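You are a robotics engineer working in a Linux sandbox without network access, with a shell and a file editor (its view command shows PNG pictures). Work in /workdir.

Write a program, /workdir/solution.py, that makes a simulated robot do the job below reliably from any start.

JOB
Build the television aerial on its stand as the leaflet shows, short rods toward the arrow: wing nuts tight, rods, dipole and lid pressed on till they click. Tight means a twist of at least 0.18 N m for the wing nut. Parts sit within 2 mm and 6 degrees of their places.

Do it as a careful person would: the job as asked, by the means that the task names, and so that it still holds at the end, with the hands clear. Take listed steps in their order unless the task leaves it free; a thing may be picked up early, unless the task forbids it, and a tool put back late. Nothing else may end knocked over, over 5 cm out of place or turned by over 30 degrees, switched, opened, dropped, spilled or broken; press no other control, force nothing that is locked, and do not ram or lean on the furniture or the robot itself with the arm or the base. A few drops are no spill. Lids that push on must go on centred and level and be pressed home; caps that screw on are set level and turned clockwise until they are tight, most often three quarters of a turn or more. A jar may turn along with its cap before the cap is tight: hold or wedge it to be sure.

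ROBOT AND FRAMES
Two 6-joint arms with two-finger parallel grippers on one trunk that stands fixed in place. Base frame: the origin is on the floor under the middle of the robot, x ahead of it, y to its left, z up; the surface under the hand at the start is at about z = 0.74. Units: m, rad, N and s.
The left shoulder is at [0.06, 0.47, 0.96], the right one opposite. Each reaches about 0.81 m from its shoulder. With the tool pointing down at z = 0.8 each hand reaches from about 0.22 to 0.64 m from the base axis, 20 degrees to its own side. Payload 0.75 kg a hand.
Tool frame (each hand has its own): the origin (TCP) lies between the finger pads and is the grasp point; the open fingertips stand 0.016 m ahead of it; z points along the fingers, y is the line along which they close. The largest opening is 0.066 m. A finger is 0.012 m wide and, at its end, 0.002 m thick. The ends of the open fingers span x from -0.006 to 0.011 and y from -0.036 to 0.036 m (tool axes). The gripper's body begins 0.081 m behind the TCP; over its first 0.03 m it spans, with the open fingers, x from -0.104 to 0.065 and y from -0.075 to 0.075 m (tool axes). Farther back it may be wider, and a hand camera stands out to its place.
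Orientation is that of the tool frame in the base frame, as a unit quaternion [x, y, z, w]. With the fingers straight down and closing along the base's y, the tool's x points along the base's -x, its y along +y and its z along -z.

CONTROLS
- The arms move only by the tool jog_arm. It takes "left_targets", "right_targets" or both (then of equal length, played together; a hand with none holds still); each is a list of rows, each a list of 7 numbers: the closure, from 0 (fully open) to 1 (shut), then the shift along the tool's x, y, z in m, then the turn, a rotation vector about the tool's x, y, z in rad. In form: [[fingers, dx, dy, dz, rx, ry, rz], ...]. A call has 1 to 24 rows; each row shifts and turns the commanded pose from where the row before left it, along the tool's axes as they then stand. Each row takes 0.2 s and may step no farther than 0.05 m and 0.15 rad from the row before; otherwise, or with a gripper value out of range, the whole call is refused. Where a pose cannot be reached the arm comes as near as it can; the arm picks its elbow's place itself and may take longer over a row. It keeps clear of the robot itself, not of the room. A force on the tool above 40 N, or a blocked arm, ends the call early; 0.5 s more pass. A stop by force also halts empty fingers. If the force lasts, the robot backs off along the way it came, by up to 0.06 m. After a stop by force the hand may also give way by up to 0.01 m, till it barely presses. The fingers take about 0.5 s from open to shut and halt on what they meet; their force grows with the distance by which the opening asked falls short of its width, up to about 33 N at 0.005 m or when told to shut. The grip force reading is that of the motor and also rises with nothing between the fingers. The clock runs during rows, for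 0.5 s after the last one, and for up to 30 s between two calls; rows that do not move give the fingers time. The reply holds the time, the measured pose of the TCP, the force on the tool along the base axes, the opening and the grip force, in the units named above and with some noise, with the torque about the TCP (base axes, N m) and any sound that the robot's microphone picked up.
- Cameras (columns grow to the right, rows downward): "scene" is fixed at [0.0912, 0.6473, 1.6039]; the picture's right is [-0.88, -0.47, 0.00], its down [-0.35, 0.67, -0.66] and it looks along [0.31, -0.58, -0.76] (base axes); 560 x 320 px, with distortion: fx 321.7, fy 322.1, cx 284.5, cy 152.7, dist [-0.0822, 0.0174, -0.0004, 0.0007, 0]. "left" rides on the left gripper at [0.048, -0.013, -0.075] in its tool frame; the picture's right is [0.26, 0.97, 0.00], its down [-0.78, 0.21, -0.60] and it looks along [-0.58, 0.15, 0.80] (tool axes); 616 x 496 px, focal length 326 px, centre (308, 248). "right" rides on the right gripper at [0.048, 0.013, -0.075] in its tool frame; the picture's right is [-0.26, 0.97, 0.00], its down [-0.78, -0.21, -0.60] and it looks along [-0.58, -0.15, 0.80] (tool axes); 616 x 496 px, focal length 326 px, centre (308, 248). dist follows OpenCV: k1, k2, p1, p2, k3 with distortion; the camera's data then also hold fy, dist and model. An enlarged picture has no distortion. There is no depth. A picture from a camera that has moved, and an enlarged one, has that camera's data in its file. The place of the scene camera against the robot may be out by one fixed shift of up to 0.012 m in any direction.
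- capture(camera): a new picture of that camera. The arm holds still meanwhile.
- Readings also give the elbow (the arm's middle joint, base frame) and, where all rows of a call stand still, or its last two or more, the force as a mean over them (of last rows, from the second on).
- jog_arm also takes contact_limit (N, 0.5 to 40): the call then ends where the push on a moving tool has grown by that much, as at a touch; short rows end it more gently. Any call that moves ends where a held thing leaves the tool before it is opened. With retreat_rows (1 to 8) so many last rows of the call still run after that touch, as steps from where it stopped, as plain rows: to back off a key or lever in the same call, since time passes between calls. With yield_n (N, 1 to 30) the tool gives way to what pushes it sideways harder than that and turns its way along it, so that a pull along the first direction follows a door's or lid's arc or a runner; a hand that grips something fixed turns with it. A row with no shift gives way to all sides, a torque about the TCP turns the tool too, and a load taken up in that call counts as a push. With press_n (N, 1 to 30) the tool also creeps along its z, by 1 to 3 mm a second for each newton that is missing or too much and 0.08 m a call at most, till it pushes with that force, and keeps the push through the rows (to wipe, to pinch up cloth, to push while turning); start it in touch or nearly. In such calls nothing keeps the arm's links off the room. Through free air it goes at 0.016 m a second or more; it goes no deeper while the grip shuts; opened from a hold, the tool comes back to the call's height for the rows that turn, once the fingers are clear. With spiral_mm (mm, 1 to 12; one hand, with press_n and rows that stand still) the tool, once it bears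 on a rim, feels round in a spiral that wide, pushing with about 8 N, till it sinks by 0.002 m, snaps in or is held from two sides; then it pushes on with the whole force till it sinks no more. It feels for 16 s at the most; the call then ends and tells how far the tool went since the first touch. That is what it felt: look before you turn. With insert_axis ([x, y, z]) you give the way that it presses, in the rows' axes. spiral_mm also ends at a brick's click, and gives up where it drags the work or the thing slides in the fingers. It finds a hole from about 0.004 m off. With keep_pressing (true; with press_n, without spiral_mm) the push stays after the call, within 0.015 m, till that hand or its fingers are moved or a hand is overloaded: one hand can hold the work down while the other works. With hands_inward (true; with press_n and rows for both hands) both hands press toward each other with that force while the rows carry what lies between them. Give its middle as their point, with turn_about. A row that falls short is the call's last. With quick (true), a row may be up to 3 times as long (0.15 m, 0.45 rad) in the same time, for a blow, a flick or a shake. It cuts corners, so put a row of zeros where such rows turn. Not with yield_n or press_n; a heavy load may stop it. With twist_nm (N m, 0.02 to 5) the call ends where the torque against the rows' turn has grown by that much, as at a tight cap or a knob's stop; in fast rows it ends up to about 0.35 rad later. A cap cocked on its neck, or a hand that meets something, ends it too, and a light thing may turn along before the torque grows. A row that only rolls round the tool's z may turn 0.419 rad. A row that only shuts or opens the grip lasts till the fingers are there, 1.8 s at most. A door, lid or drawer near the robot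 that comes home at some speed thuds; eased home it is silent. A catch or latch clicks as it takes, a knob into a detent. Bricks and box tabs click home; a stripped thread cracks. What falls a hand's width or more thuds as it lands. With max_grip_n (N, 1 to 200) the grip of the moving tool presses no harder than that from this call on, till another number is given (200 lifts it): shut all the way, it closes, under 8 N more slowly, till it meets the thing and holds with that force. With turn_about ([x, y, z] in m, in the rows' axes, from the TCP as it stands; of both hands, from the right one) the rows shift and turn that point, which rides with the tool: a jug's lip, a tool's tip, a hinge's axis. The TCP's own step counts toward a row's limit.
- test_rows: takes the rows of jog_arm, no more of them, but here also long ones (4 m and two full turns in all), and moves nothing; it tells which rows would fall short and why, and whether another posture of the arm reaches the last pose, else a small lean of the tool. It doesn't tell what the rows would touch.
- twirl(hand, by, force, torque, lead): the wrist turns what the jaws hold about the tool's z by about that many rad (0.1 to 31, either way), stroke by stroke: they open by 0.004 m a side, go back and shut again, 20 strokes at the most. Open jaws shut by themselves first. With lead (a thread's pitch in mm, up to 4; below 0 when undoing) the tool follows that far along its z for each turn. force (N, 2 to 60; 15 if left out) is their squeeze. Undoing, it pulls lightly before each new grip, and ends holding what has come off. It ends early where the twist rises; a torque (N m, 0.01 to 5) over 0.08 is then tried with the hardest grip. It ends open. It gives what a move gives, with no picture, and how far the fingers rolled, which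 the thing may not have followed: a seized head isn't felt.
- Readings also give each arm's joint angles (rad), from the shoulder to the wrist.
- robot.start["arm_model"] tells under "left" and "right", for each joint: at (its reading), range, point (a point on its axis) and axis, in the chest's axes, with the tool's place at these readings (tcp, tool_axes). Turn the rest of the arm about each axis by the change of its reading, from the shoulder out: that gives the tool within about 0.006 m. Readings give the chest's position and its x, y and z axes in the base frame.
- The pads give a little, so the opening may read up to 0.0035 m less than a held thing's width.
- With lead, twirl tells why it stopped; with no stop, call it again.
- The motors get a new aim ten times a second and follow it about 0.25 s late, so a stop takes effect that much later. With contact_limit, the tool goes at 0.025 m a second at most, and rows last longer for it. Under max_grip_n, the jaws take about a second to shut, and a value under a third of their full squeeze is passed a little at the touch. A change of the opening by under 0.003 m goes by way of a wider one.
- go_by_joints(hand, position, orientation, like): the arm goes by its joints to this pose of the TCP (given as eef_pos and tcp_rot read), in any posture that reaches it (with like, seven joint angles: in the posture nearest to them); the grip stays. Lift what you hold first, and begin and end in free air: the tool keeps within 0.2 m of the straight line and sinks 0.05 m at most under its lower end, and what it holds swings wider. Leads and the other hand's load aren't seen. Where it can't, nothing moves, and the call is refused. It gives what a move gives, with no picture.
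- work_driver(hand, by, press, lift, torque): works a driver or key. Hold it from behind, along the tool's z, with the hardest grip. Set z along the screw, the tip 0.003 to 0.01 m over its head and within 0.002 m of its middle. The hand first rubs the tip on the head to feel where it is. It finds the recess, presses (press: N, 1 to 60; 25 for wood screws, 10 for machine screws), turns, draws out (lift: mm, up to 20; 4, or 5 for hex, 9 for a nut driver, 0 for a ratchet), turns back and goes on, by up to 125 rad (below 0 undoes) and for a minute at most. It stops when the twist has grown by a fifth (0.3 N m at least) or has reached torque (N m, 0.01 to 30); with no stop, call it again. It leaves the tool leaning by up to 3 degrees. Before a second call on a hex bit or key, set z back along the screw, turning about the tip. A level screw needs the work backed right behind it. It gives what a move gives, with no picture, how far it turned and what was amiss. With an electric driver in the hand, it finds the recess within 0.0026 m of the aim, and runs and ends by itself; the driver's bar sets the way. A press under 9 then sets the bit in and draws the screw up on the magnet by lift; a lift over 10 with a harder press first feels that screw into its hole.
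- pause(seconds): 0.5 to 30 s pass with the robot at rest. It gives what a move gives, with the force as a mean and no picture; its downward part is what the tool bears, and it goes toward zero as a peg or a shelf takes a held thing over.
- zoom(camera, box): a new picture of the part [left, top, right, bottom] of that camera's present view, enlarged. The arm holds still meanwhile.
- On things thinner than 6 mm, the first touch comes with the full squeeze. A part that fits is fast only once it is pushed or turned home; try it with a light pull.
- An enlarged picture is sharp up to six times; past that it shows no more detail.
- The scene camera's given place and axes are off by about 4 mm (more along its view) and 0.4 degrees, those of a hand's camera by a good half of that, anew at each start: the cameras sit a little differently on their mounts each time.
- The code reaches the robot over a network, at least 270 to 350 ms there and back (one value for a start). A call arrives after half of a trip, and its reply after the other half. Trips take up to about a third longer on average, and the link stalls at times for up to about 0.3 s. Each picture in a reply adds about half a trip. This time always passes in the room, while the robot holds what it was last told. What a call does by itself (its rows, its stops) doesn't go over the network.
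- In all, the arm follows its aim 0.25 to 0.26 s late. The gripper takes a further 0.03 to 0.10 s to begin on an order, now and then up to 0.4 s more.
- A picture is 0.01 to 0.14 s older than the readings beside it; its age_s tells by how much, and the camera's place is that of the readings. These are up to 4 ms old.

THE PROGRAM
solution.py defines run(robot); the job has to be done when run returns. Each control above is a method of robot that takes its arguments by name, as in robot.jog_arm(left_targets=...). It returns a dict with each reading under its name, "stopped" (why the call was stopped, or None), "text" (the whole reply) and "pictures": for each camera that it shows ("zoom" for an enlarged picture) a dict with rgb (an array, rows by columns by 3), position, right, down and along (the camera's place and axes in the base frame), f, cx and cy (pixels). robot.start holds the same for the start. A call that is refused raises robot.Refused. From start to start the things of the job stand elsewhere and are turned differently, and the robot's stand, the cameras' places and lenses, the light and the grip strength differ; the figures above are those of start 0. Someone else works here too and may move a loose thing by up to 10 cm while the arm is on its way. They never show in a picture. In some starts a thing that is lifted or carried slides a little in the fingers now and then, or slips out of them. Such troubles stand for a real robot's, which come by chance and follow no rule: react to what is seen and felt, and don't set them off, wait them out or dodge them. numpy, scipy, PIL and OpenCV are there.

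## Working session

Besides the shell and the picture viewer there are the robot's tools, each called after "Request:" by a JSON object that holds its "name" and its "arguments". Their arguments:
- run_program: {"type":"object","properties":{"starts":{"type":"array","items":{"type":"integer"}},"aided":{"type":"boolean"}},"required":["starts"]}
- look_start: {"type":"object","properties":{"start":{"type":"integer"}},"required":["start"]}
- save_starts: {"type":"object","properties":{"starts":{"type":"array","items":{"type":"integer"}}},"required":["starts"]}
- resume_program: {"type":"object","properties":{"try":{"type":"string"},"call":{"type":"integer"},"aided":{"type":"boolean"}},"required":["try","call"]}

Start 0 reads:
time_s: 0.0
left_eef_pos: [0.4055, 0.1016, 0.9646]
left_tcp_rot: [0.001, 1.0, 0.005, -0.004]
left_force: [-0.4, -0.2, -0.7]
left_ft_torque: [-0.04, -0.05, -0.02]
left_gripper_width: 0.0663
left_gripper_force: 0.1
left_joint angles: [0.819, 0.553, 0.0, 1.082, 0.0, 1.52, 0.815]
left_elbow: [0.2028, 0.3166, 1.1834]
right_eef_pos: [0.4181, -0.3638, 1.0724]
right_tcp_rot: [0.0, 1.0, -0.002, -0.005]
right_force: [0.0, -0.2, -0.5]
right_ft_torque: [0.01, 0.0, 0.02]
right_gripper_width: 0.0659
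right_gripper_force: 0.1
right_joint angles: [0.288, 0.056, 0.0, 1.463, 0.0, 1.635, 0.286]
right_elbow: [0.1322, -0.4469, 1.2522]
chest position: [-0.0001, 0.0003, 0.96]
chest axes: [[1.0, 0.0, 0.0], [0.0, 1.0, 0.0], [0.0, 0.0, 1.0]]
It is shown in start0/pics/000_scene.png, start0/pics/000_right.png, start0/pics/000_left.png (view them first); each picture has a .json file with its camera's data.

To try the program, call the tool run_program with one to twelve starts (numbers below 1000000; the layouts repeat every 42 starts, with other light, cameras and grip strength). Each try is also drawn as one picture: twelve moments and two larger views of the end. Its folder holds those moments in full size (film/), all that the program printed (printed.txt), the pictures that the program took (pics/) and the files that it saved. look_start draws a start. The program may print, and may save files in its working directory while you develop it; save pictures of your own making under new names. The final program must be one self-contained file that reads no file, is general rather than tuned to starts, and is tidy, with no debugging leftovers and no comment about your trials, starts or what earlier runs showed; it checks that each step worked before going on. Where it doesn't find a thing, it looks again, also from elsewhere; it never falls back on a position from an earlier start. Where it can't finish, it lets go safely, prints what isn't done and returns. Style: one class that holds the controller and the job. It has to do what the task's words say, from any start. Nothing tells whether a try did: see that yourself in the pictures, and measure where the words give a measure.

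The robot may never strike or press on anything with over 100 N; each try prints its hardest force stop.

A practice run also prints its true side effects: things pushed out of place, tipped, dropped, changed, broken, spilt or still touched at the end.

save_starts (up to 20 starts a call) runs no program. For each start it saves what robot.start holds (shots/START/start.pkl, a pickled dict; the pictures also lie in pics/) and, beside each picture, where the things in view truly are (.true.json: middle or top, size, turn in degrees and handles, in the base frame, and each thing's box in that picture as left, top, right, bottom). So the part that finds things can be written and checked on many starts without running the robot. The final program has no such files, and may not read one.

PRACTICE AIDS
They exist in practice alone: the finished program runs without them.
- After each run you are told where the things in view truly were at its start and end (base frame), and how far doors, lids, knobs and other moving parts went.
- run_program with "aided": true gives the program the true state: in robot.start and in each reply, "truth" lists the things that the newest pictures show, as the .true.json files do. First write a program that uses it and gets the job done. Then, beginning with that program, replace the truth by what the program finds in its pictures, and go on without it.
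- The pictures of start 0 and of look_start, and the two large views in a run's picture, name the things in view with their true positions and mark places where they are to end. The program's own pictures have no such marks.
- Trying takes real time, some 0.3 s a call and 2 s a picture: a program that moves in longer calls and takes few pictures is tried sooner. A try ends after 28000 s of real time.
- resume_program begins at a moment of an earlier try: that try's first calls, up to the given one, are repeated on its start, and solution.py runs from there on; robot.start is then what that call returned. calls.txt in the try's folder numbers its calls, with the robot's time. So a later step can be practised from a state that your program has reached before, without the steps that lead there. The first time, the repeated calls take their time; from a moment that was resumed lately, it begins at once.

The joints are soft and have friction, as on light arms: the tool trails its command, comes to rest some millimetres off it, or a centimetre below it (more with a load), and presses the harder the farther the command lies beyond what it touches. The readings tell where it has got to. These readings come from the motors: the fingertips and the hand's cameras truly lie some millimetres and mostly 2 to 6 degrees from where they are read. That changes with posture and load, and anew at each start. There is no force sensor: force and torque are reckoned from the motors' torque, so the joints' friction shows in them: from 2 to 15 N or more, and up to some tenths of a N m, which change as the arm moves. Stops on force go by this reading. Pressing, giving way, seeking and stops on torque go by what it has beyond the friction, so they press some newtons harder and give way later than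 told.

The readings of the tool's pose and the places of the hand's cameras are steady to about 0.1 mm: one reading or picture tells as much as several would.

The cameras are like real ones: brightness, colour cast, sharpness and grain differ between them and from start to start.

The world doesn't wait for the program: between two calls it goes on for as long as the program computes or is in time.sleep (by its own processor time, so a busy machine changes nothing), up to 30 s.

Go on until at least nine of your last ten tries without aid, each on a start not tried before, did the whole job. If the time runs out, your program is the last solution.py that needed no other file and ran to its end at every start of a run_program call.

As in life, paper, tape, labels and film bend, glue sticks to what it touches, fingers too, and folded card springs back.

```bash
cd /workdir; ls -laR . | head -60; nproc; free -g; python3 -c "import sys,numpy,scipy,cv2,PIL;print(sys.version,numpy.__version__,scipy.__version__,cv2.__version__,PIL.__version__)"; pip list 2>/dev/null
```

```text
.:
total 16
drwxr-xr-x  4 agent agent 4096 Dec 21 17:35 .
drwxr-xr-x 22 root  root  4096 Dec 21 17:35 ..
drwxr-xr-x  2 agent agent 4096 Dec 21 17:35 pics
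drwxr-xr-x  3 agent agent 4096 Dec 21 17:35 start0

./pics:
total 8
drwxr-xr-x 2 agent agent 4096 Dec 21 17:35 .
drwxr-xr-x 4 agent agent 4096 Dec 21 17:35 ..

./start0:
total 12
drwxr-xr-x 3 agent agent 4096 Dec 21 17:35 .
drwxr-xr-x 4 agent agent 4096 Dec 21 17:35 ..
drwxr-xr-x 2 agent agent 4096 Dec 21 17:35 pics

./start0/pics:
total 1004
drwxr-xr-x 2 agent agent   4096 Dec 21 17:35 .
drwxr-xr-x 3 agent agent   4096 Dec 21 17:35 ..
-rw-r--r-- 1 agent agent    196 Jan  1  1970 000_left.json
-rw-r--r-- 1 agent agent 368983 Jan  1  1970 000_left.png
-rw-r--r-- 1 agent agent    200 Jan  1  1970 000_right.json
-rw-r--r-- 1 agent agent 366089 Jan  1  1970 000_right.png
-rw-r--r-- 1 agent agent    276 Jan  1  1970 000_scene.json
-rw-r--r-- 1 agent agent 264447 Jan  1  1970 000_scene.png
2
               total        used        free      shared  buff/cache   available
Mem:               3           0           3           0           0           3
Swap:              0           0           0
3.13.15 (main, Aug  5 2026, 12:25:43) [GCC 15.3.0] 2.3.5 1.16.1 4.12.0 12.3.0
```

View /workdir/start0/pics/000_scene.png

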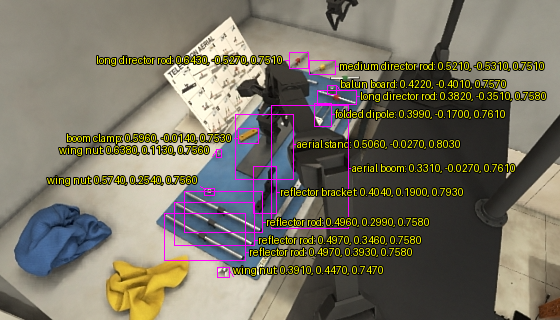

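View /workdir/start0/pics/000_right.png

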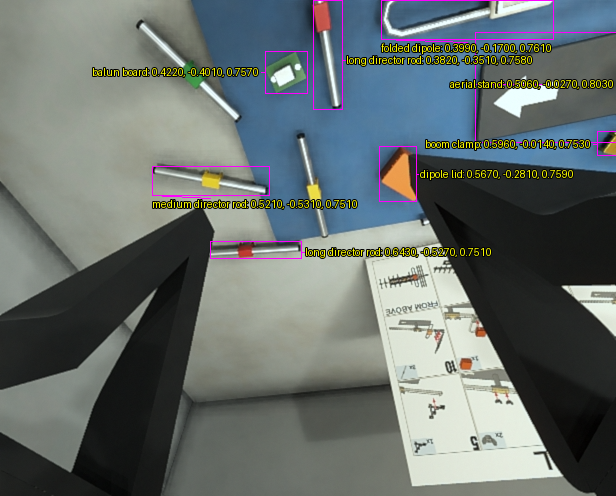

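View /workdir/start0/pics/000_left.png

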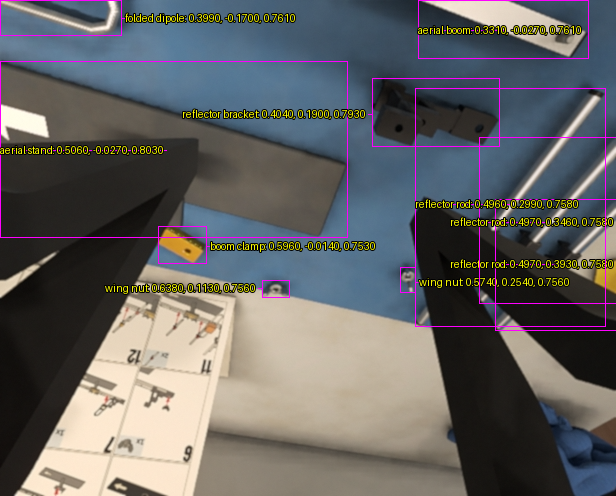

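Request:
{"name": "save_starts", "arguments": {"starts": [0,1,2,3,4,5,6,7,8,9,10,11,12,13,14,15,16,17,18,19]}}

```text
shots/0: start.pkl, pics/000_scene.true.json, pics/000_right.true.json, pics/000_left.true.json
shots/1: start.pkl, pics/000_scene.true.json, pics/000_right.true.json, pics/000_left.true.json
shots/2: start.pkl, pics/000_scene.true.json, pics/000_right.true.json, pics/000_left.true.json
shots/3: start.pkl, pics/000_scene.true.json, pics/000_right.true.json, pics/000_left.true.json
shots/4: start.pkl, pics/000_scene.true.json, pics/000_right.true.json, pics/000_left.true.json
shots/5: start.pkl, pics/000_scene.true.json, pics/000_right.true.json, pics/000_left.true.json
shots/6: start.pkl, pics/000_scene.true.json, pics/000_right.true.json, pics/000_left.true.json
shots/7: start.pkl, pics/000_scene.true.json, pics/000_right.true.json, pics/000_left.true.json
shots/8: start.pkl, pics/000_scene.true.json, pics/000_right.true.json, pics/000_left.true.json
shots/9: start.pkl, pics/000_scene.true.json, pics/000_right.true.json, pics/000_left.true.json
shots/10: start.pkl, pics/000_scene.true.json, pics/000_right.true.json, pics/000_left.true.json
shots/11: start.pkl, pics/000_scene.true.json, pics/000_right.true.json, pics/000_left.true.json
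shots/12: start.pkl, pics/000_scene.true.json, pics/000_right.true.json, pics/000_left.true.json
shots/13: start.pkl, pics/000_scene.true.json, pics/000_right.true.json, pics/000_left.true.json
shots/14: start.pkl, pics/000_scene.true.json, pics/000_right.true.json, pics/000_left.true.json
shots/15: start.pkl, pics/000_scene.true.json, pics/000_right.true.json, pics/000_left.true.json
shots/16: start.pkl, pics/000_scene.true.json, pics/000_right.true.json, pics/000_left.true.json
shots/17: start.pkl, pics/000_scene.true.json, pics/000_right.true.json, pics/000_left.true.json
shots/18: start.pkl, pics/000_scene.true.json, pics/000_right.true.json, pics/000_left.true.json
shots/19: start.pkl, pics/000_scene.true.json, pics/000_right.true.json, pics/000_left.true.json
```

```bash
cd /workdir; cat start0/pics/*.json; ls -R shots | head -40
```

```text
{"position": [0.3587, 0.0893, 1.0403], "right": [-0.2527, 0.9675, 0.012], "down": [0.7815, 0.1968, 0.5922], "along": [0.5705, 0.159, -0.8057], "f": 326.1, "cx": 308.0, "cy": 248.0, "age_s": 0.043}{"position": [0.3707, -0.3516, 1.1479], "right": [0.257, 0.9664, -0.0059], "down": [0.7813, -0.2042, 0.5899], "along": [0.5689, -0.1562, -0.8075], "f": 326.1, "cx": 308.0, "cy": 248.0, "age_s": 0.042}{"position": [0.0912, 0.6473, 1.6039], "right": [-0.8847, -0.4662, 0.0], "down": [-0.352, 0.6679, -0.6557], "along": [0.3057, -0.5801, -0.755], "f": 321.7, "cx": 284.5, "cy": 152.7, "fy": 322.1, "dist": [-0.0822, 0.0174, -0.0004, 0.0007, 0], "model": "radial", "age_s": 0.085}shots:
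0
1
10
11
12
13
14
15
16
17
18
19
2
3
4
5
6
7
8
9

shots/0:
pics
start.pkl

shots/0/pics:
000_left.json
000_left.png
000_left.true.json
000_right.json
000_right.png
000_right.true.json
000_scene.json
000_scene.png
000_scene.true.json

shots/1:
pics
start.pkl
```

```bash
cd /workdir; cat shots/0/pics/000_scene.true.json; echo; python3 -c "
import pickle,pprint
d=pickle.load(open('shots/0/start.pkl','rb'))
for k,v in d.items():
    if k=='pictures':
        for c,p in v.items(): print(c,{a:(b if a!='rgb' else b.shape) for a,b in p.items()})
    else: print(k); pprint.pprint(v,width=200)
"
```

```text
{"time_s": 0.0, "things": [{"name": "aerial stand", "centre": [0.506, -0.027, 0.803], "size": [0.34, 0.085, 0.112], "yaw": -91.0, "tilt": 0, "foot_top_z": [0.747, 0.859], "box": [235, 114, 293, 179]}, {"name": "aerial boom", "centre": [0.331, -0.027, 0.761], "size": [0.585, 0.015, 0.028], "yaw": -91.0, "tilt": 0, "foot_top_z": [0.747, 0.775], "box": [271, 105, 348, 228]}, {"name": "boom clamp", "centre": [0.596, -0.014, 0.753], "size": [0.076, 0.022, 0.012], "yaw": 66.0, "tilt": 0, "foot_top_z": [0.747, 0.759], "box": [238, 128, 258, 143]}, {"name": "reflector bracket", "centre": [0.404, 0.19, 0.793], "size": [0.111, 0.022, 0.093], "yaw": -91.0, "tilt": 0, "foot_top_z": [0.747, 0.84], "box": [253, 166, 276, 213]}, {"name": "balun board", "centre": [0.422, -0.401, 0.757], "size": [0.028, 0.038, 0.02], "yaw": 11.0, "tilt": 0, "foot_top_z": [0.747, 0.767], "box": [327, 85, 336, 94]}, {"name": "wing nut", "centre": [0.638, 0.113, 0.756], "size": [0.032, 0.015, 0.019], "yaw": -73.0, "tilt": 0, "foot_top_z": [0.747, 0.766], "box": [216, 149, 221, 157]}, {"name": "wing nut", "centre": [0.574, 0.254, 0.756], "size": [0.032, 0.015, 0.019], "yaw": 33.0, "tilt": 0, "foot_top_z": [0.747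, 0.766], "box": [204, 188, 214, 195]}, {"name": "wing nut", "centre": [0.391, 0.447, 0.747], "size": [0.032, 0.015, 0.019], "yaw": -179.0, "tilt": 90, "foot_top_z": [0.734, 0.76], "box": [217, 267, 229, 277]}, {"name": "folded dipole", "centre": [0.399, -0.17, 0.761], "size": [0.044, 0.257, 0.028], "yaw": -1.0, "tilt": 0, "foot_top_z": [0.747, 0.775], "box": [314, 103, 331, 126]}, {"name": "dipole lid", "centre": [0.567, -0.281, 0.759], "size": [0.044, 0.054, 0.024], "yaw": -44.0, "tilt": 0, "foot_top_z": [0.747, 0.771]}, {"name": "reflector rod", "centre": [0.497, 0.393, 0.758], "size": [0.014, 0.278, 0.023], "yaw": -91.0, "tilt": 0, "foot_top_z": [0.747, 0.77], "box": [164, 213, 245, 260]}, {"name": "reflector rod", "centre": [0.497, 0.346, 0.758], "size": [0.014, 0.278, 0.023], "yaw": -91.0, "tilt": 0, "foot_top_z": [0.747, 0.77], "box": [174, 202, 254, 245]}, {"name": "reflector rod", "centre": [0.496, 0.299, 0.758], "size": [0.014, 0.278, 0.023], "yaw": -91.0, "tilt": 0, "foot_top_z": [0.747, 0.77], "box": [184, 191, 262, 232]}, {"name": "long director rod", "centre": [0.382, -0.351, 0.758], "size": [0.014, 0.168, 0.023], "yaw": -91.0, "tilt": 0, "foot_top_z": [0.747, 0.77], "box": [317, 90, 356, 104]}, {"name": "long director rod", "centre": [0.643, -0.527, 0.751], "size": [0.014, 0.168, 0.023], "yaw": -8.0, "tilt": 0, "foot_top_z": [0.74, 0.763], "box": [289, 52, 308, 68]}, {"name": "medium director rod", "centre": [0.521, -0.531, 0.751], "size": [0.014, 0.148, 0.023], "yaw": -25.0, "tilt": 0, "foot_top_z": [0.74, 0.763], "box": [309, 60, 335, 74]}]}
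stopped
None
text
('time_s: 0.0\n'
 'left_eef_pos: [0.4055, 0.1016, 0.9646]\n'
 'left_tcp_rot: [0.001, 1.0, 0.005, -0.004]\n'
 'left_force: [-0.4, -0.2, -0.7]\n'
 'left_ft_torque: [-0.04, -0.05, -0.02]\n'
 'left_gripper_width: 0.0663\n'
 'left_gripper_force: 0.1\n'
 'left_joint angles: [0.819, 0.553, 0.0, 1.082, 0.0, 1.52, 0.815]\n'
 'left_elbow: [0.2028, 0.3166, 1.1834]\n'
 'right_eef_pos: [0.4181, -0.3638, 1.0724]\n'
 'right_tcp_rot: [0.0, 1.0, -0.002, -0.005]\n'
 'right_force: [0.0, -0.2, -0.5]\n'
 'right_ft_torque: [0.01, 0.0, 0.02]\n'
 'right_gripper_width: 0.0659\n'
 'right_gripper_force: 0.1\n'
 'right_joint angles: [0.288, 0.056, 0.0, 1.463, 0.0, 1.635, 0.286]\n'
 'right_elbow: [0.1322, -0.4469, 1.2522]\n'
 'chest position: [-0.0001, 0.0003, 0.96]\n'
 'chest axes: [[1.0, 0.0, 0.0], [0.0, 1.0, 0.0], [0.0, 0.0, 1.0]]')
time_s
0.0
left_eef_pos
[0.4055, 0.1016, 0.9646]
left_tcp_rot
[0.001, 1.0, 0.005, -0.004]
left_force
[-0.4, -0.2, -0.7]
left_ft_torque
[-0.04, -0.05, -0.02]
left_gripper_width
0.0663
left_gripper_force
0.1
left_joint angles
[0.819, 0.553, 0.0, 1.082, 0.0, 1.52, 0.815]
left_elbow
[0.2028, 0.3166, 1.1834]
right_eef_pos
[0.4181, -0.3638, 1.0724]
right_tcp_rot
[0.0, 1.0, -0.002, -0.005]
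right_force
[0.0, -0.2, -0.5]
right_ft_torque
[0.01, 0.0, 0.02]
right_gripper_width
0.0659
right_gripper_force
0.1
right_joint angles
[0.288, 0.056, 0.0, 1.463, 0.0, 1.635, 0.286]
right_elbow
[0.1322, -0.4469, 1.2522]
chest position
[-0.0001, 0.0003, 0.96]
chest axes
[[1.0, 0.0, 0.0], [0.0, 1.0, 0.0], [0.0, 0.0, 1.0]]
scene {'position': array([0.0912, 0.6473, 1.6039]), 'right': array([-0.8847, -0.4662,  0.    ]), 'down': array([-0.352 ,  0.6679, -0.6557]), 'along': array([ 0.3057, -0.5801, -0.755 ]), 'f': 321.7, 'cx': 284.5, 'cy': 152.7, 'fy': 322.1, 'dist': array([-0.0822,  0.0174, -0.0004,  0.0007,  0.    ]), 'model': 'radial', 'age_s': 0.085, 'rgb': (320, 560, 3)}
right {'position': array([ 0.3707, -0.3516,  1.1479]), 'right': array([ 0.257 ,  0.9664, -0.0059]), 'down': array([ 0.7813, -0.2042,  0.5899]), 'along': array([ 0.5689, -0.1562, -0.8075]), 'f': 326.1, 'cx': 308.0, 'cy': 248.0, 'age_s': 0.042, 'rgb': (496, 616, 3)}
left {'position': array([0.3587, 0.0893, 1.0403]), 'right': array([-0.2527,  0.9675,  0.012 ]), 'down': array([0.7815, 0.1968, 0.5922]), 'along': array([ 0.5705,  0.159 , -0.8057]), 'f': 326.1, 'cx': 308.0, 'cy': 248.0, 'age_s': 0.043, 'rgb': (496, 616, 3)}
arm_model
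{'left': {'at': [0.81769, 0.55379, 0.0, 1.08228, -0.00017, 1.52018, 0.81507],
          'axis': [[0.0, 0.0, -1.0], [0.7296, 0.6839, 0.0], [0.0, 0.0, 0.0], [0.7296, 0.6839, 0.0], [-0.6824, 0.728, 0.0652], [0.7296, 0.6839, 0.0003], [0.0098, -0.0108, 0.9999]],
          'point': [[0.06, 0.47, -0.048], [0.06, 0.47, 0.0], [0.06, 0.47, 0.0], [0.2025, 0.3179, 0.2238], [0.339, 0.1723, 0.2108], [0.4073, 0.0995, 0.2043], [0.4063, 0.1007, 0.0996]],
          'range': [[-3.05433, 3.05433], [-1.81514, 1.22173], [0.0, 0.0], [0.03491, 3.10669], [-3.05433, 3.05433], [-1.8326, 2.19911], [-3.05433, 3.05433]],
          'slides': [False, False, False, False, False, False, False],
          'tcp': [0.4054, 0.1017, 0.0046],
          'tool_axes': [[-1.0, 0.0018, 0.009], [0.0019, 0.9999, 0.0108], [-0.009, 0.0108, -0.9999]]},
 'right': {'at': [0.28815, 0.05533, 0.0, 1.46224, 0.00035, 1.63572, 0.28676],
           'axis': [[0.0, 0.0, 1.0], [-0.2842, 0.9588, 0.0], [0.0, 0.0, 0.0], [-0.2842, 0.9588, 0.0], [0.9574, 0.2838, 0.0533], [-0.2842, 0.9588, 0.0004], [-0.0112, -0.0029, -0.9999]],
           'point': [[0.06, -0.47, -0.0481], [0.06, -0.47, 0.0], [0.06, -0.47, 0.0], [0.1329, -0.4484, 0.2963], [0.3244, -0.3916, 0.3069], [0.4201, -0.3632, 0.3123], [0.4189, -0.3635, 0.2075]],
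           'range': [[-3.05433, 3.05433], [-1.81514, 1.22173], [0.0, 0.0], [0.03491, 3.10669], [-3.05433, 3.05433], [-1.8326, 2.19911], [-3.05433, 3.05433]],
           'slides': [False, False, False, False, False, False, False],
           'tcp': [0.418, -0.3638, 0.1125],
           'tool_axes': [[-0.9999, -0.0006, 0.0104], [-0.0006, 1.0, -0.0029], [-0.0104, -0.0029, -0.9999]]}}
```

```bash
cd /workdir; mkdir -p tmp; python3 -c "
import cv2,numpy as np
ims=[cv2.imread(f'shots/{i}/pics/000_scene.png') for i in range(12)]
rows=[np.hstack(ims[i:i+3]) for i in range(0,12,3)]
cv2.imwrite('tmp/scenes.png',np.vstack(rows))
"
python3 - <<'E'
import json
for i in range(6):
    th={}
    for c in ['scene','left','right']:
        for t in json.load(open(f'/workdir/shots/{i}/pics/000_{c}.true.json'))['things']:
            th[(t['name'],tuple(t['centre']))]=t
    print('---',i)
    for k in sorted(th): t=th[k]; print(t['name'],t['centre'],t['size'],t['yaw'],t['tilt'],t['foot_top_z'],{a:b for a,b in t.items() if a not in ('name','centre','size','yaw','tilt','foot_top_z','box')})
E
```

```text
--- 0
aerial boom [0.331, -0.027, 0.761] [0.585, 0.015, 0.028] -91.0 0 [0.747, 0.775] {}
aerial stand [0.506, -0.027, 0.803] [0.34, 0.085, 0.112] -91.0 0 [0.747, 0.859] {}
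balun board [0.422, -0.401, 0.757] [0.028, 0.038, 0.02] 11.0 0 [0.747, 0.767] {}
boom clamp [0.596, -0.014, 0.753] [0.076, 0.022, 0.012] 66.0 0 [0.747, 0.759] {}
dipole lid [0.567, -0.281, 0.759] [0.044, 0.054, 0.024] -44.0 0 [0.747, 0.771] {}
folded dipole [0.399, -0.17, 0.761] [0.044, 0.257, 0.028] -1.0 0 [0.747, 0.775] {}
long director rod [0.382, -0.351, 0.758] [0.014, 0.168, 0.023] -91.0 0 [0.747, 0.77] {}
long director rod [0.643, -0.527, 0.751] [0.014, 0.168, 0.023] -8.0 0 [0.74, 0.763] {}
medium director rod [0.521, -0.531, 0.751] [0.014, 0.148, 0.023] -25.0 0 [0.74, 0.763] {}
reflector bracket [0.404, 0.19, 0.793] [0.111, 0.022, 0.093] -91.0 0 [0.747, 0.84] {}
reflector rod [0.496, 0.299, 0.758] [0.014, 0.278, 0.023] -91.0 0 [0.747, 0.77] {}
reflector rod [0.497, 0.346, 0.758] [0.014, 0.278, 0.023] -91.0 0 [0.747, 0.77] {}
reflector rod [0.497, 0.393, 0.758] [0.014, 0.278, 0.023] -91.0 0 [0.747, 0.77] {}
wing nut [0.391, 0.447, 0.747] [0.032, 0.015, 0.019] -179.0 90 [0.734, 0.76] {}
wing nut [0.574, 0.254, 0.756] [0.032, 0.015, 0.019] 33.0 0 [0.747, 0.766] {}
wing nut [0.638, 0.113, 0.756] [0.032, 0.015, 0.019] -73.0 0 [0.747, 0.766] {}
--- 1
aerial boom [0.335, 0.013, 0.761] [0.585, 0.015, 0.028] -90.0 0 [0.747, 0.775] {}
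aerial stand [0.51, 0.015, 0.803] [0.34, 0.085, 0.112] -90.0 0 [0.747, 0.859] {}
balun board [0.623, -0.064, 0.757] [0.028, 0.038, 0.02] -87.0 0 [0.747, 0.767] {}
boom clamp [0.49, 0.24, 0.753] [0.076, 0.022, 0.012] -161.0 0 [0.747, 0.759] {}
dipole lid [0.55, -0.252, 0.759] [0.044, 0.054, 0.024] 134.0 0 [0.747, 0.771] {}
folded dipole [0.405, -0.13, 0.761] [0.044, 0.257, 0.028] 0.0 0 [0.747, 0.775] {}
long director rod [0.39, -0.311, 0.758] [0.014, 0.168, 0.023] -90.0 0 [0.747, 0.77] {}
long director rod [0.547, -0.448, 0.751] [0.014, 0.168, 0.023] -128.0 0 [0.74, 0.763] {}
medium director rod [0.39, -0.358, 0.758] [0.014, 0.148, 0.023] -90.0 0 [0.747, 0.77] {}
reflector bracket [0.405, 0.23, 0.793] [0.111, 0.022, 0.093] -90.0 0 [0.747, 0.84] {}
reflector rod [0.44, 0.486, 0.747] [0.014, 0.278, 0.023] 92.0 90 [0.74, 0.754] {}
reflector rod [0.495, 0.341, 0.758] [0.014, 0.278, 0.023] -90.0 0 [0.747, 0.77] {}
reflector rod [0.495, 0.388, 0.758] [0.014, 0.278, 0.023] -90.0 0 [0.747, 0.77] {}
wing nut [0.584, 0.257, 0.756] [0.032, 0.015, 0.019] 63.0 0 [0.747, 0.766] {}
wing nut [0.592, 0.043, 0.756] [0.032, 0.015, 0.019] -69.0 0 [0.747, 0.766] {}
wing nut [0.633, 0.119, 0.756] [0.032, 0.015, 0.019] 167.0 0 [0.747, 0.766] {}
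--- 2
aerial boom [0.285, 0.113, 0.761] [0.585, 0.015, 0.028] -90.0 0 [0.747, 0.775] {}
aerial stand [0.46, 0.115, 0.803] [0.34, 0.085, 0.112] -90.0 0 [0.747, 0.859] {}
balun board [0.585, 0.104, 0.757] [0.028, 0.038, 0.02] -14.0 0 [0.747, 0.767] {}
boom clamp [0.337, 0.207, 0.753] [0.076, 0.022, 0.012] -95.0 0 [0.747, 0.759] {}
dipole lid [0.578, -0.057, 0.759] [0.044, 0.054, 0.024] -175.0 0 [0.747, 0.771] {}
folded dipole [0.355, -0.03, 0.761] [0.044, 0.257, 0.028] 0.0 0 [0.747, 0.775] {}
long director rod [0.34, -0.211, 0.758] [0.014, 0.168, 0.023] -90.0 0 [0.747, 0.77] {}
long director rod [0.614, -0.214, 0.751] [0.014, 0.168, 0.023] -3.0 0 [0.74, 0.763] {}
medium director rod [0.36, -0.251, 0.758] [0.014, 0.148, 0.023] -94.0 0 [0.747, 0.77] {}
reflector bracket [0.355, 0.33, 0.793] [0.111, 0.022, 0.093] -90.0 0 [0.747, 0.84] {}
reflector rod [0.406, 0.58, 0.751] [0.014, 0.278, 0.023] -90.0 0 [0.74, 0.763] {}
reflector rod [0.445, 0.441, 0.758] [0.014, 0.278, 0.023] -90.0 0 [0.747, 0.77] {}
reflector rod [0.466, 0.525, 0.758] [0.014, 0.278, 0.023] 96.0 0 [0.747, 0.77] {}
wing nut [0.416, 0.372, 0.756] [0.032, 0.015, 0.019] 33.0 0 [0.747, 0.766] {}
wing nut [0.542, 0.171, 0.756] [0.032, 0.015, 0.019] -105.0 0 [0.747, 0.766] {}
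wing nut [0.588, 0.338, 0.756] [0.032, 0.015, 0.019] 28.0 0 [0.747, 0.766] {}
--- 3
aerial boom [0.285, 0.013, 0.761] [0.585, 0.015, 0.028] -90.0 0 [0.747, 0.775] {}
aerial stand [0.46, 0.015, 0.803] [0.34, 0.085, 0.112] -90.0 0 [0.747, 0.859] {}
balun board [0.582, -0.206, 0.757] [0.028, 0.038, 0.02] -100.0 0 [0.747, 0.767] {}
boom clamp [0.355, 0.09, 0.753] [0.076, 0.022, 0.012] -90.0 0 [0.747, 0.759] {}
dipole lid [0.551, -0.133, 0.759] [0.044, 0.054, 0.024] 150.0 0 [0.747, 0.771] {}
folded dipole [0.357, -0.098, 0.761] [0.044, 0.257, 0.028] 7.0 0 [0.747, 0.775] {}
long director rod [0.434, -0.272, 0.758] [0.014, 0.168, 0.023] -88.0 0 [0.747, 0.77] {}
long director rod [0.51, -0.38, 0.758] [0.014, 0.168, 0.023] 108.0 0 [0.747, 0.77] {}
medium director rod [0.34, -0.358, 0.758] [0.014, 0.148, 0.023] -90.0 0 [0.747, 0.77] {}
reflector bracket [0.355, 0.23, 0.793] [0.111, 0.022, 0.093] -90.0 0 [0.747, 0.84] {}
reflector rod [0.445, 0.341, 0.758] [0.014, 0.278, 0.023] -90.0 0 [0.747, 0.77] {}
reflector rod [0.445, 0.435, 0.758] [0.014, 0.278, 0.023] -90.0 0 [0.747, 0.77] {}
reflector rod [0.469, 0.378, 0.758] [0.014, 0.278, 0.023] -89.0 0 [0.747, 0.77] {}
wing nut [0.486, 0.292, 0.756] [0.032, 0.015, 0.019] 89.0 0 [0.747, 0.766] {}
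wing nut [0.534, -0.047, 0.756] [0.032, 0.015, 0.019] -32.0 0 [0.747, 0.766] {}
wing nut [0.595, 0.178, 0.756] [0.032, 0.015, 0.019] -116.0 0 [0.747, 0.766] {}
--- 4
aerial boom [0.335, 0.063, 0.761] [0.585, 0.015, 0.028] -90.0 0 [0.747, 0.775] {}
aerial stand [0.51, 0.065, 0.803] [0.34, 0.085, 0.112] -90.0 0 [0.747, 0.859] {}
balun board [0.494, -0.489, 0.75] [0.028, 0.038, 0.02] 91.0 0 [0.74, 0.76] {}
boom clamp [0.597, 0.108, 0.753] [0.076, 0.022, 0.012] -81.0 0 [0.747, 0.759] {}
dipole lid [0.615, -0.047, 0.759] [0.044, 0.054, 0.024] -155.0 0 [0.747, 0.771] {}
folded dipole [0.405, -0.08, 0.761] [0.044, 0.257, 0.028] 0.0 0 [0.747, 0.775] {}
long director rod [0.39, -0.261, 0.758] [0.014, 0.168, 0.023] -90.0 0 [0.747, 0.77] {}
long director rod [0.644, -0.373, 0.758] [0.014, 0.168, 0.023] -41.0 0 [0.747, 0.77] {}
medium director rod [0.371, -0.469, 0.751] [0.014, 0.148, 0.023] 86.0 0 [0.74, 0.763] {}
medium director rod [0.482, -0.306, 0.758] [0.014, 0.148, 0.023] 81.0 0 [0.747, 0.77] {}
reflector bracket [0.405, 0.28, 0.793] [0.111, 0.022, 0.093] -90.0 0 [0.747, 0.84] {}
reflector rod [0.427, 0.535, 0.751] [0.014, 0.278, 0.023] 91.0 0 [0.74, 0.763] {}
reflector rod [0.495, 0.438, 0.758] [0.014, 0.278, 0.023] -90.0 0 [0.747, 0.77] {}
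reflector rod [0.495, 0.485, 0.758] [0.014, 0.278, 0.023] -90.0 0 [0.747, 0.77] {}
wing nut [0.429, 0.092, 0.756] [0.032, 0.015, 0.019] -143.0 0 [0.747, 0.766] {}
wing nut [0.636, 0.25, 0.756] [0.032, 0.015, 0.019] 37.0 0 [0.747, 0.766] {}
--- 5
aerial boom [0.285, 0.013, 0.761] [0.585, 0.015, 0.028] -90.0 0 [0.747, 0.775] {}
aerial stand [0.46, 0.015, 0.803] [0.34, 0.085, 0.112] -90.0 0 [0.747, 0.859] {}
balun board [0.576, -0.063, 0.757] [0.028, 0.038, 0.02] 146.0 0 [0.747, 0.767] {}
boom clamp [0.542, 0.095, 0.753] [0.076, 0.022, 0.012] -77.0 0 [0.747, 0.759] {}
dipole lid [0.397, -0.505, 0.752] [0.044, 0.054, 0.024] -150.0 0 [0.74, 0.764] {}
folded dipole [0.355, -0.13, 0.761] [0.044, 0.257, 0.028] 0.0 0 [0.747, 0.775] {}
long director rod [0.314, -0.471, 0.751] [0.014, 0.168, 0.023] 176.0 0 [0.74, 0.763] {}
long director rod [0.575, -0.406, 0.758] [0.014, 0.168, 0.023] -93.0 0 [0.747, 0.77] {}
medium director rod [0.553, -0.268, 0.758] [0.014, 0.148, 0.023] -83.0 0 [0.747, 0.77] {}
reflector bracket [0.355, 0.231, 0.793] [0.111, 0.022, 0.093] -90.0 0 [0.747, 0.84] {}
reflector rod [0.445, 0.341, 0.758] [0.014, 0.278, 0.023] -90.0 0 [0.747, 0.77] {}
reflector rod [0.445, 0.388, 0.758] [0.014, 0.278, 0.023] -90.0 0 [0.747, 0.77] {}
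reflector rod [0.445, 0.435, 0.758] [0.014, 0.278, 0.023] -90.0 0 [0.747, 0.77] {}
wing nut [0.372, 0.05, 0.756] [0.032, 0.015, 0.019] 38.0 0 [0.747, 0.766] {}
wing nut [0.513, 0.28, 0.756] [0.032, 0.015, 0.019] -81.0 0 [0.747, 0.766] {}
wing nut [0.543, 0.463, 0.756] [0.032, 0.015, 0.019] 4.0 0 [0.747, 0.766] {}
```

View /workdir/tmp/scenes.png

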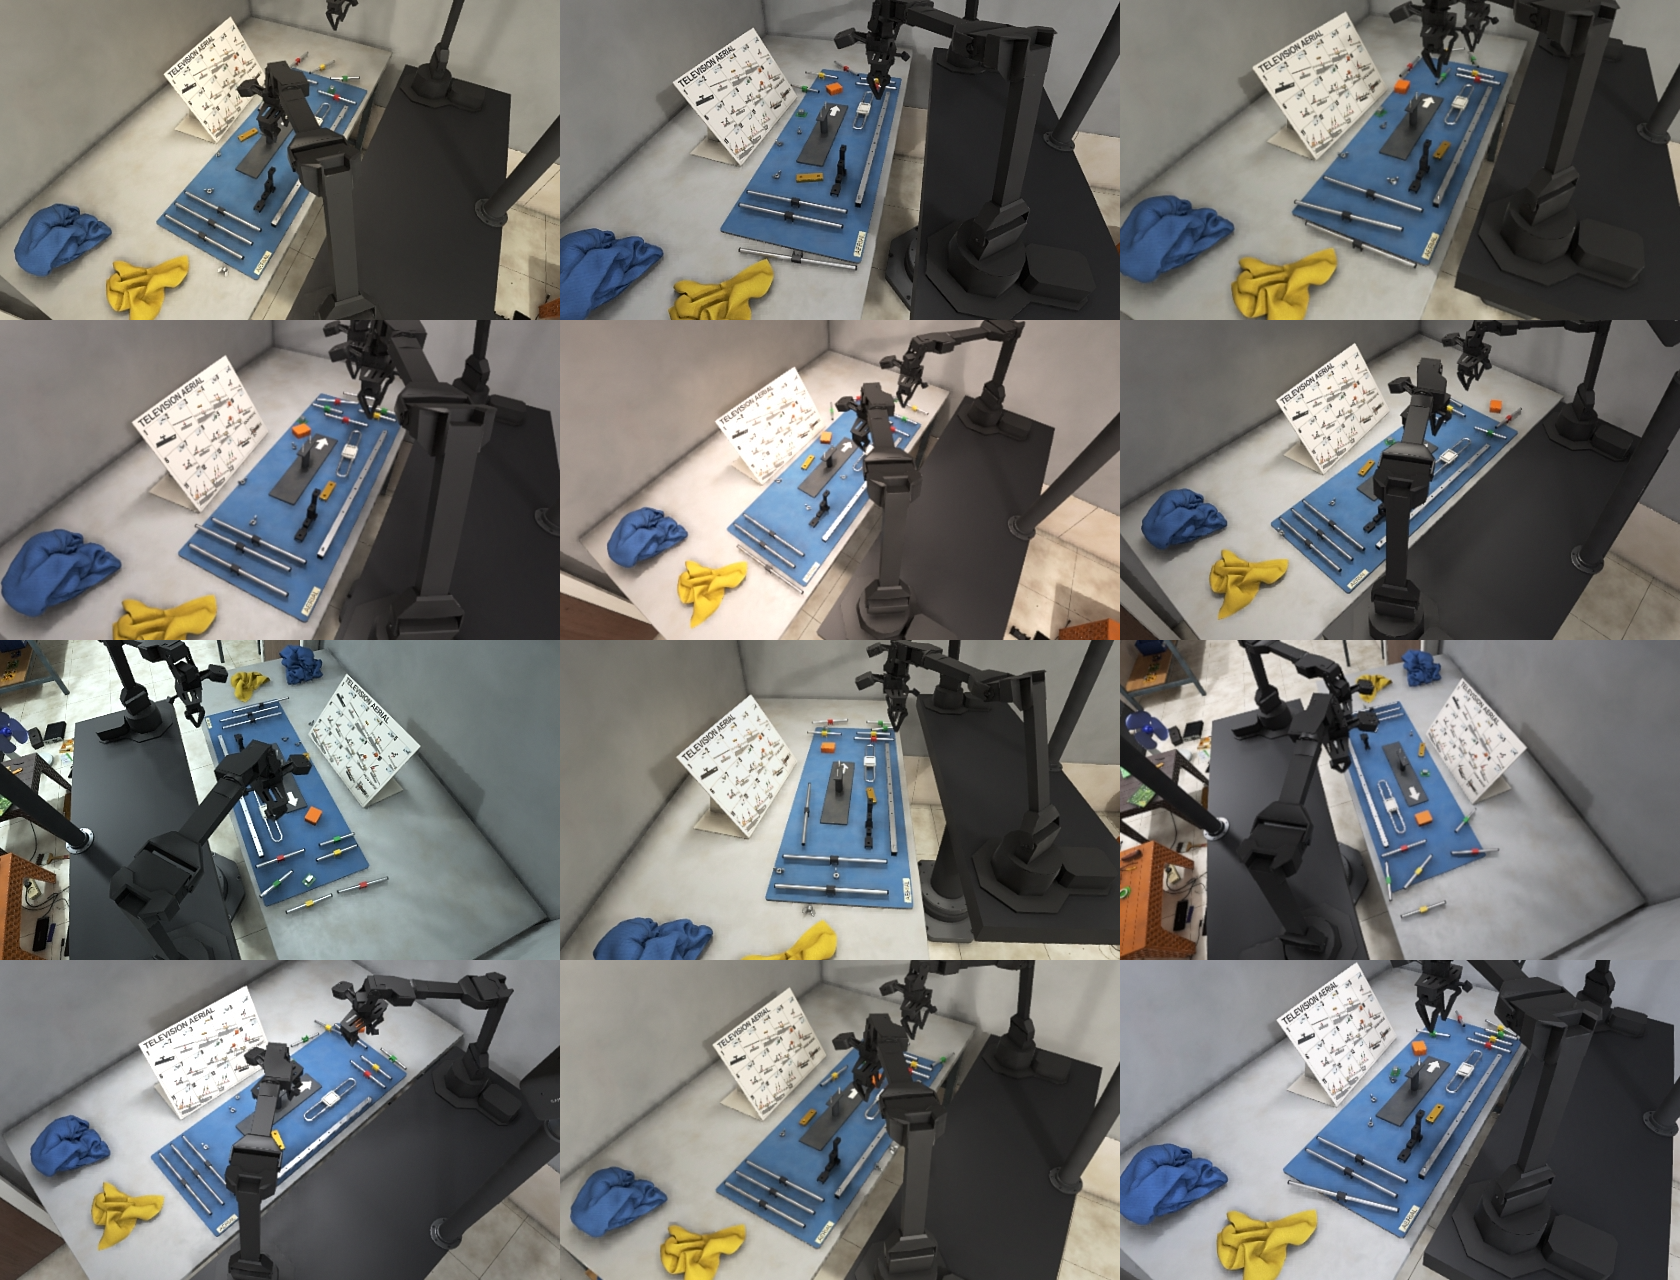

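Request:
{"name": "look_start", "arguments": {"start": 1}}

```text
time_s: 0.0
left_eef_pos: [0.3273, 0.1357, 1.0083]
left_tcp_rot: [0.001, 1.0, 0.005, -0.004]
left_force: [0.9, -0.5, -0.6]
left_ft_torque: [0.02, -0.01, 0.01]
left_gripper_width: 0.0661
left_gripper_force: 0.1
left_joint angles: [0.897, 0.25, 0.0, 1.414, 0.0, 1.492, 0.895]
left_elbow: [0.1406, 0.3674, 1.2372]
right_eef_pos: [0.3245, -0.1423, 1.0534]
right_tcp_rot: [-0.002, 1.0, -0.004, -0.003]
right_force: [0.0, -0.3, 1.0]
right_ft_torque: [-0.02, 0.0, -0.02]
right_gripper_width: 0.0662
right_gripper_force: 0.0
right_joint angles: [0.892, 0.22, 0.0, 1.306, 0.002, 1.627, 0.888]
right_elbow: [0.1391, -0.376, 1.2402]
chest position: [0.0001, -0.0, 0.9599]
chest axes: [[1.0, 0.0, 0.0], [0.0, 1.0, 0.0], [0.0, 0.0, 1.0]]
pictures: runs/002_start1/pics/000_scene.png, runs/002_start1/pics/000_right.png, runs/002_start1/pics/000_left.png
```

```bash
cd /workdir; cat > solution.py <<'E'
import numpy as np, cv2
from scipy.spatial.transform import Rotation as Rot

def run(robot):
    r = robot.start
    # turn left hand so that the camera looks at the leaflet
    R0 = np.array([[-1,0,0],[0,1,0],[0,0,-1.]])
    R = Rot.from_rotvec([0,-0.75,0]).as_matrix() @ R0
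    R = Rot.from_rotvec([0,0,-0.2]).as_matrix() @ R
    r = robot.go_by_joints(hand='left', position=[0.50,0.03,0.98], orientation=Rot.from_matrix(R).as_quat().tolist())
    print(r['text'])
    r = robot.capture(camera='left')
    print(r['text'])
    r = robot.capture(camera='scene')
    r = robot.zoom(camera='scene', box=[100,20,260,170])
    print(r['text'])
    print({k:(v if k!='rgb' else v.shape) for k,v in r['pictures']['zoom'].items()})
E
```

```text
(no output)
```

Request:
{"name": "run_program", "arguments": {"starts": [1], "aided": true}}

```text
start 1: the program ran to its end; ended at 3 s after 4 calls; force stops 0; side effects: none; picture: runs/003_start1/film.png
truly, at the start (base frame, m): aerial stand middle [0.51, 0.015, 0.803], turned -90.0 degrees; aerial boom middle [0.335, 0.013, 0.761], turned -90.0 degrees; boom clamp middle [0.49, 0.24, 0.753], turned -161.0 degrees; reflector bracket middle [0.405, 0.23, 0.793], turned -90.0 degrees; balun board middle [0.623, -0.064, 0.757], turned -87.0 degrees; wing nut middle [0.584, 0.257, 0.756], turned 63.0 degrees; wing nut middle [0.592, 0.043, 0.756], turned -69.0 degrees; wing nut middle [0.633, 0.119, 0.756], turned 167.0 degrees; folded dipole middle [0.405, -0.13, 0.761], turned 0.0 degrees; dipole lid middle [0.55, -0.252, 0.759], turned 134.0 degrees; reflector rod middle [0.44, 0.486, 0.747], turned 92.0 degrees; reflector rod middle [0.495, 0.388, 0.758], turned -90.0 degrees; reflector rod middle [0.495, 0.341, 0.758], turned -90.0 degrees; long director rod middle [0.39, -0.311, 0.758], turned -90.0 degrees; long director rod middle [0.547, -0.448, 0.751], turned -128.0 degrees; medium director rod middle [0.39, -0.358, 0.758], turned -90.0 degrees
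truly, at the end (base frame, m): aerial stand middle [0.51, 0.015, 0.803], turned -90.0 degrees; aerial boom middle [0.335, 0.013, 0.761], turned -90.0 degrees; boom clamp middle [0.49, 0.24, 0.753], turned -161.0 degrees; reflector bracket middle [0.405, 0.23, 0.793], turned -90.0 degrees; balun board middle [0.623, -0.064, 0.757], turned -87.0 degrees; wing nut middle [0.584, 0.257, 0.756], turned 63.0 degrees; wing nut middle [0.592, 0.043, 0.756], turned -69.0 degrees; wing nut middle [0.633, 0.119, 0.756], turned 167.0 degrees; folded dipole middle [0.405, -0.13, 0.761], turned 0.0 degrees; dipole lid middle [0.55, -0.252, 0.759], turned 134.0 degrees; reflector rod middle [0.44, 0.486, 0.747], turned 92.0 degrees; reflector rod middle [0.495, 0.388, 0.758], turned -90.0 degrees; reflector rod middle [0.495, 0.341, 0.758], turned -90.0 degrees; long director rod middle [0.39, -0.311, 0.758], turned -90.0 degrees; long director rod middle [0.547, -0.448, 0.751], turned -128.0 degrees; medium director rod middle [0.39, -0.358, 0.758], turned -90.0 degrees
time_s: 1.6
left_eef_pos: [0.4975, 0.0348, 0.9695]
left_tcp_rot: [0.095, 0.931, -0.029, 0.352]
left_force: [-3.4, 6.2, -0.2]
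left_ft_torque: [0.08, 0.08, 0.05]
left_gripper_width: 0.0661
left_gripper_force: 0.1
left_joint angles: [0.929, 0.602, 0.0, 1.15, -0.602, 0.915, 0.983]
left_elbow: [0.1912, 0.295, 1.1715]
right_eef_pos: [0.3249, -0.1426, 1.0535]
right_tcp_rot: [-0.002, 1.0, -0.005, -0.003]
right_force: [-1.0, -1.7, -0.6]
right_ft_torque: [0.07, -0.01, 0.02]
right_gripper_width: 0.0662
right_gripper_force: 0.0
right_joint angles: [0.892, 0.22, 0.0, 1.306, -0.002, 1.627, 0.888]
right_elbow: [0.1391, -0.376, 1.2402]
chest position: [0.0001, -0.0, 0.9599]
chest axes: [[1.0, 0.0, 0.0], [0.0, 1.0, 0.0], [0.0, 0.0, 1.0]]
taken
2.04 times; it has an f, cx and cy of its own
{'position': array([0.251 , 0.8458, 1.4143]), 'right': array([-0.9724, -0.2334,  0.    ]), 'down': array([-0.1533,  0.6387, -0.7541]), 'along': array([ 0.176 , -0.7332, -0.6568]), 'f': 650.1, 'cx': 501.2, 'cy': 281.6, 'age_s': 0.025, 'rgb': (318, 560, 3)}
```

```bash
cd /workdir; ls -R runs/003_start1 runs/002_start1; cat runs/003_start1/calls.txt; cat runs/003_start1/pics/*left.true.json | tail -c 2500
```

```text
runs/002_start1:
pics

runs/002_start1/pics:
000_left.json
000_left.png
000_right.json
000_right.png
000_scene.json
000_scene.png

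runs/003_start1:
calls.txt
film
film.png
pics
printed.txt
solution.py

runs/003_start1/film:
00_0s.png
01_0s.png
02_0s.png
03_2s.png
04_2s.png
05_2s.png
06_2s.png
07_2s.png
08_2s.png
09_3s.png
10_3s.png
11_3s.png

runs/003_start1/pics:
000_left.json
000_left.png
000_right.json
000_right.png
000_scene.json
000_scene.png
002_left.json
002_left.png
003_scene.json
003_scene.png
004_zoom.json
004_zoom.png
1 1.6 s go_by_joints
2 2.0 s capture
3 2.5 s capture
4 3.0 s zoomcat: 'runs/003_start1/pics/*left.true.json': No such file or directory
```

View /workdir/runs/003_start1/film.png

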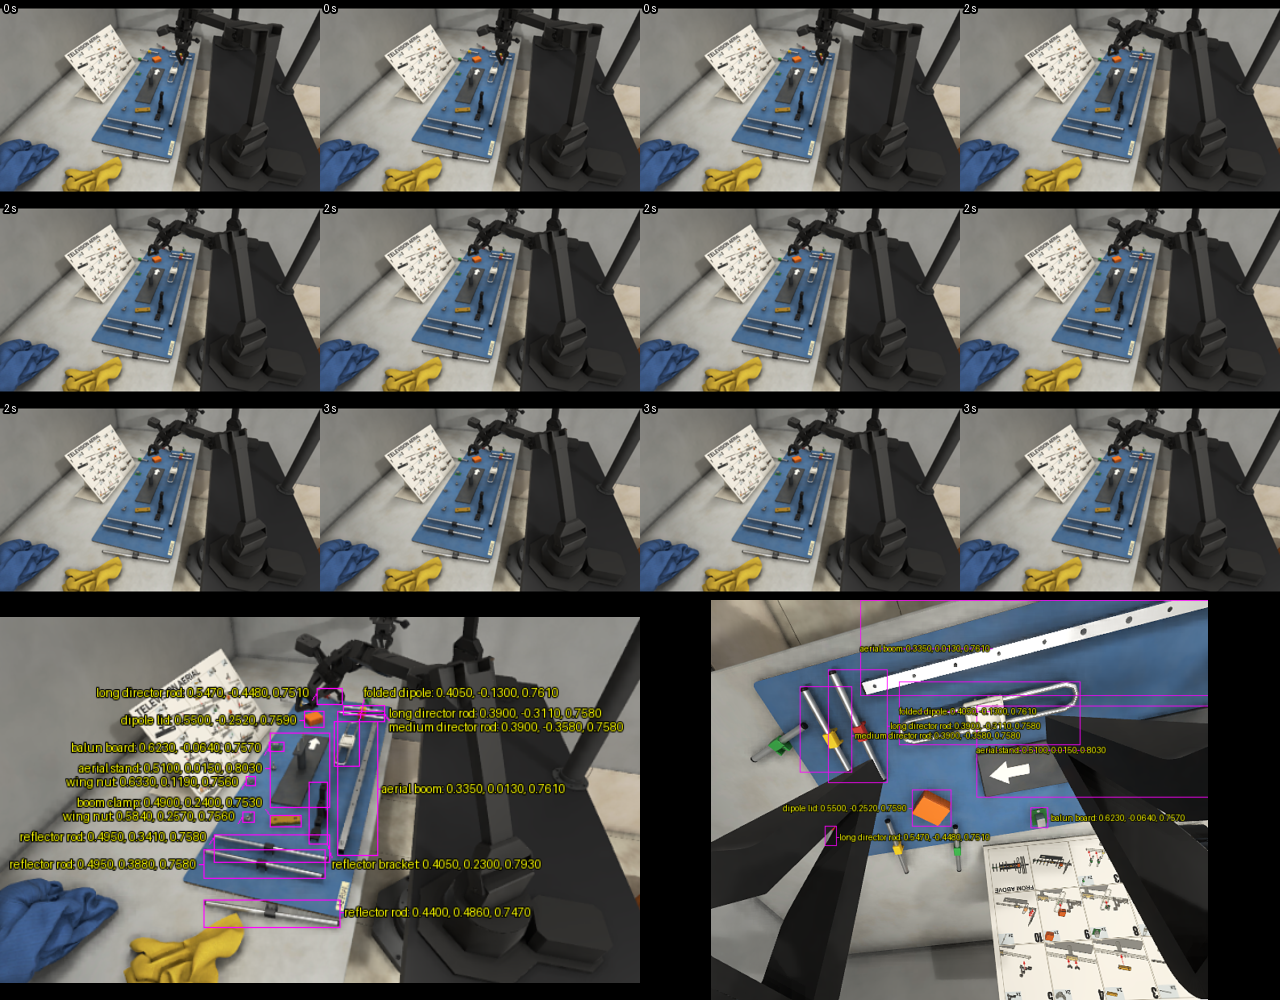

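View /workdir/runs/003_start1/pics/002_left.png

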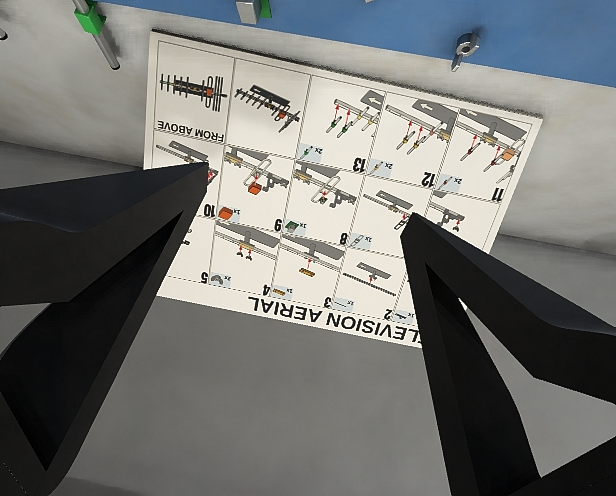

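```bash
cd /workdir; cat > solution.py <<'E'
import numpy as np, cv2
from scipy.spatial.transform import Rotation as Rot

def run(robot):
    r = robot.start
    R0 = np.array([[-1,0,0],[0,1,0],[0,0,-1.]])
    R = Rot.from_rotvec([0,-1.35,0]).as_matrix() @ R0
    R = Rot.from_rotvec([0,0,-0.3]).as_matrix() @ R
    r = robot.go_by_joints(hand='left', position=[0.53,0.06,1.03], orientation=Rot.from_matrix(R).as_quat().tolist())
    print(r['text'])
    r = robot.capture(camera='left')
    for y in (0,95):
        for x in (130,240,350,460):
            r = robot.zoom(camera='left', box=[x,y,x+140,y+115])
E
```

```text
(no output)
```

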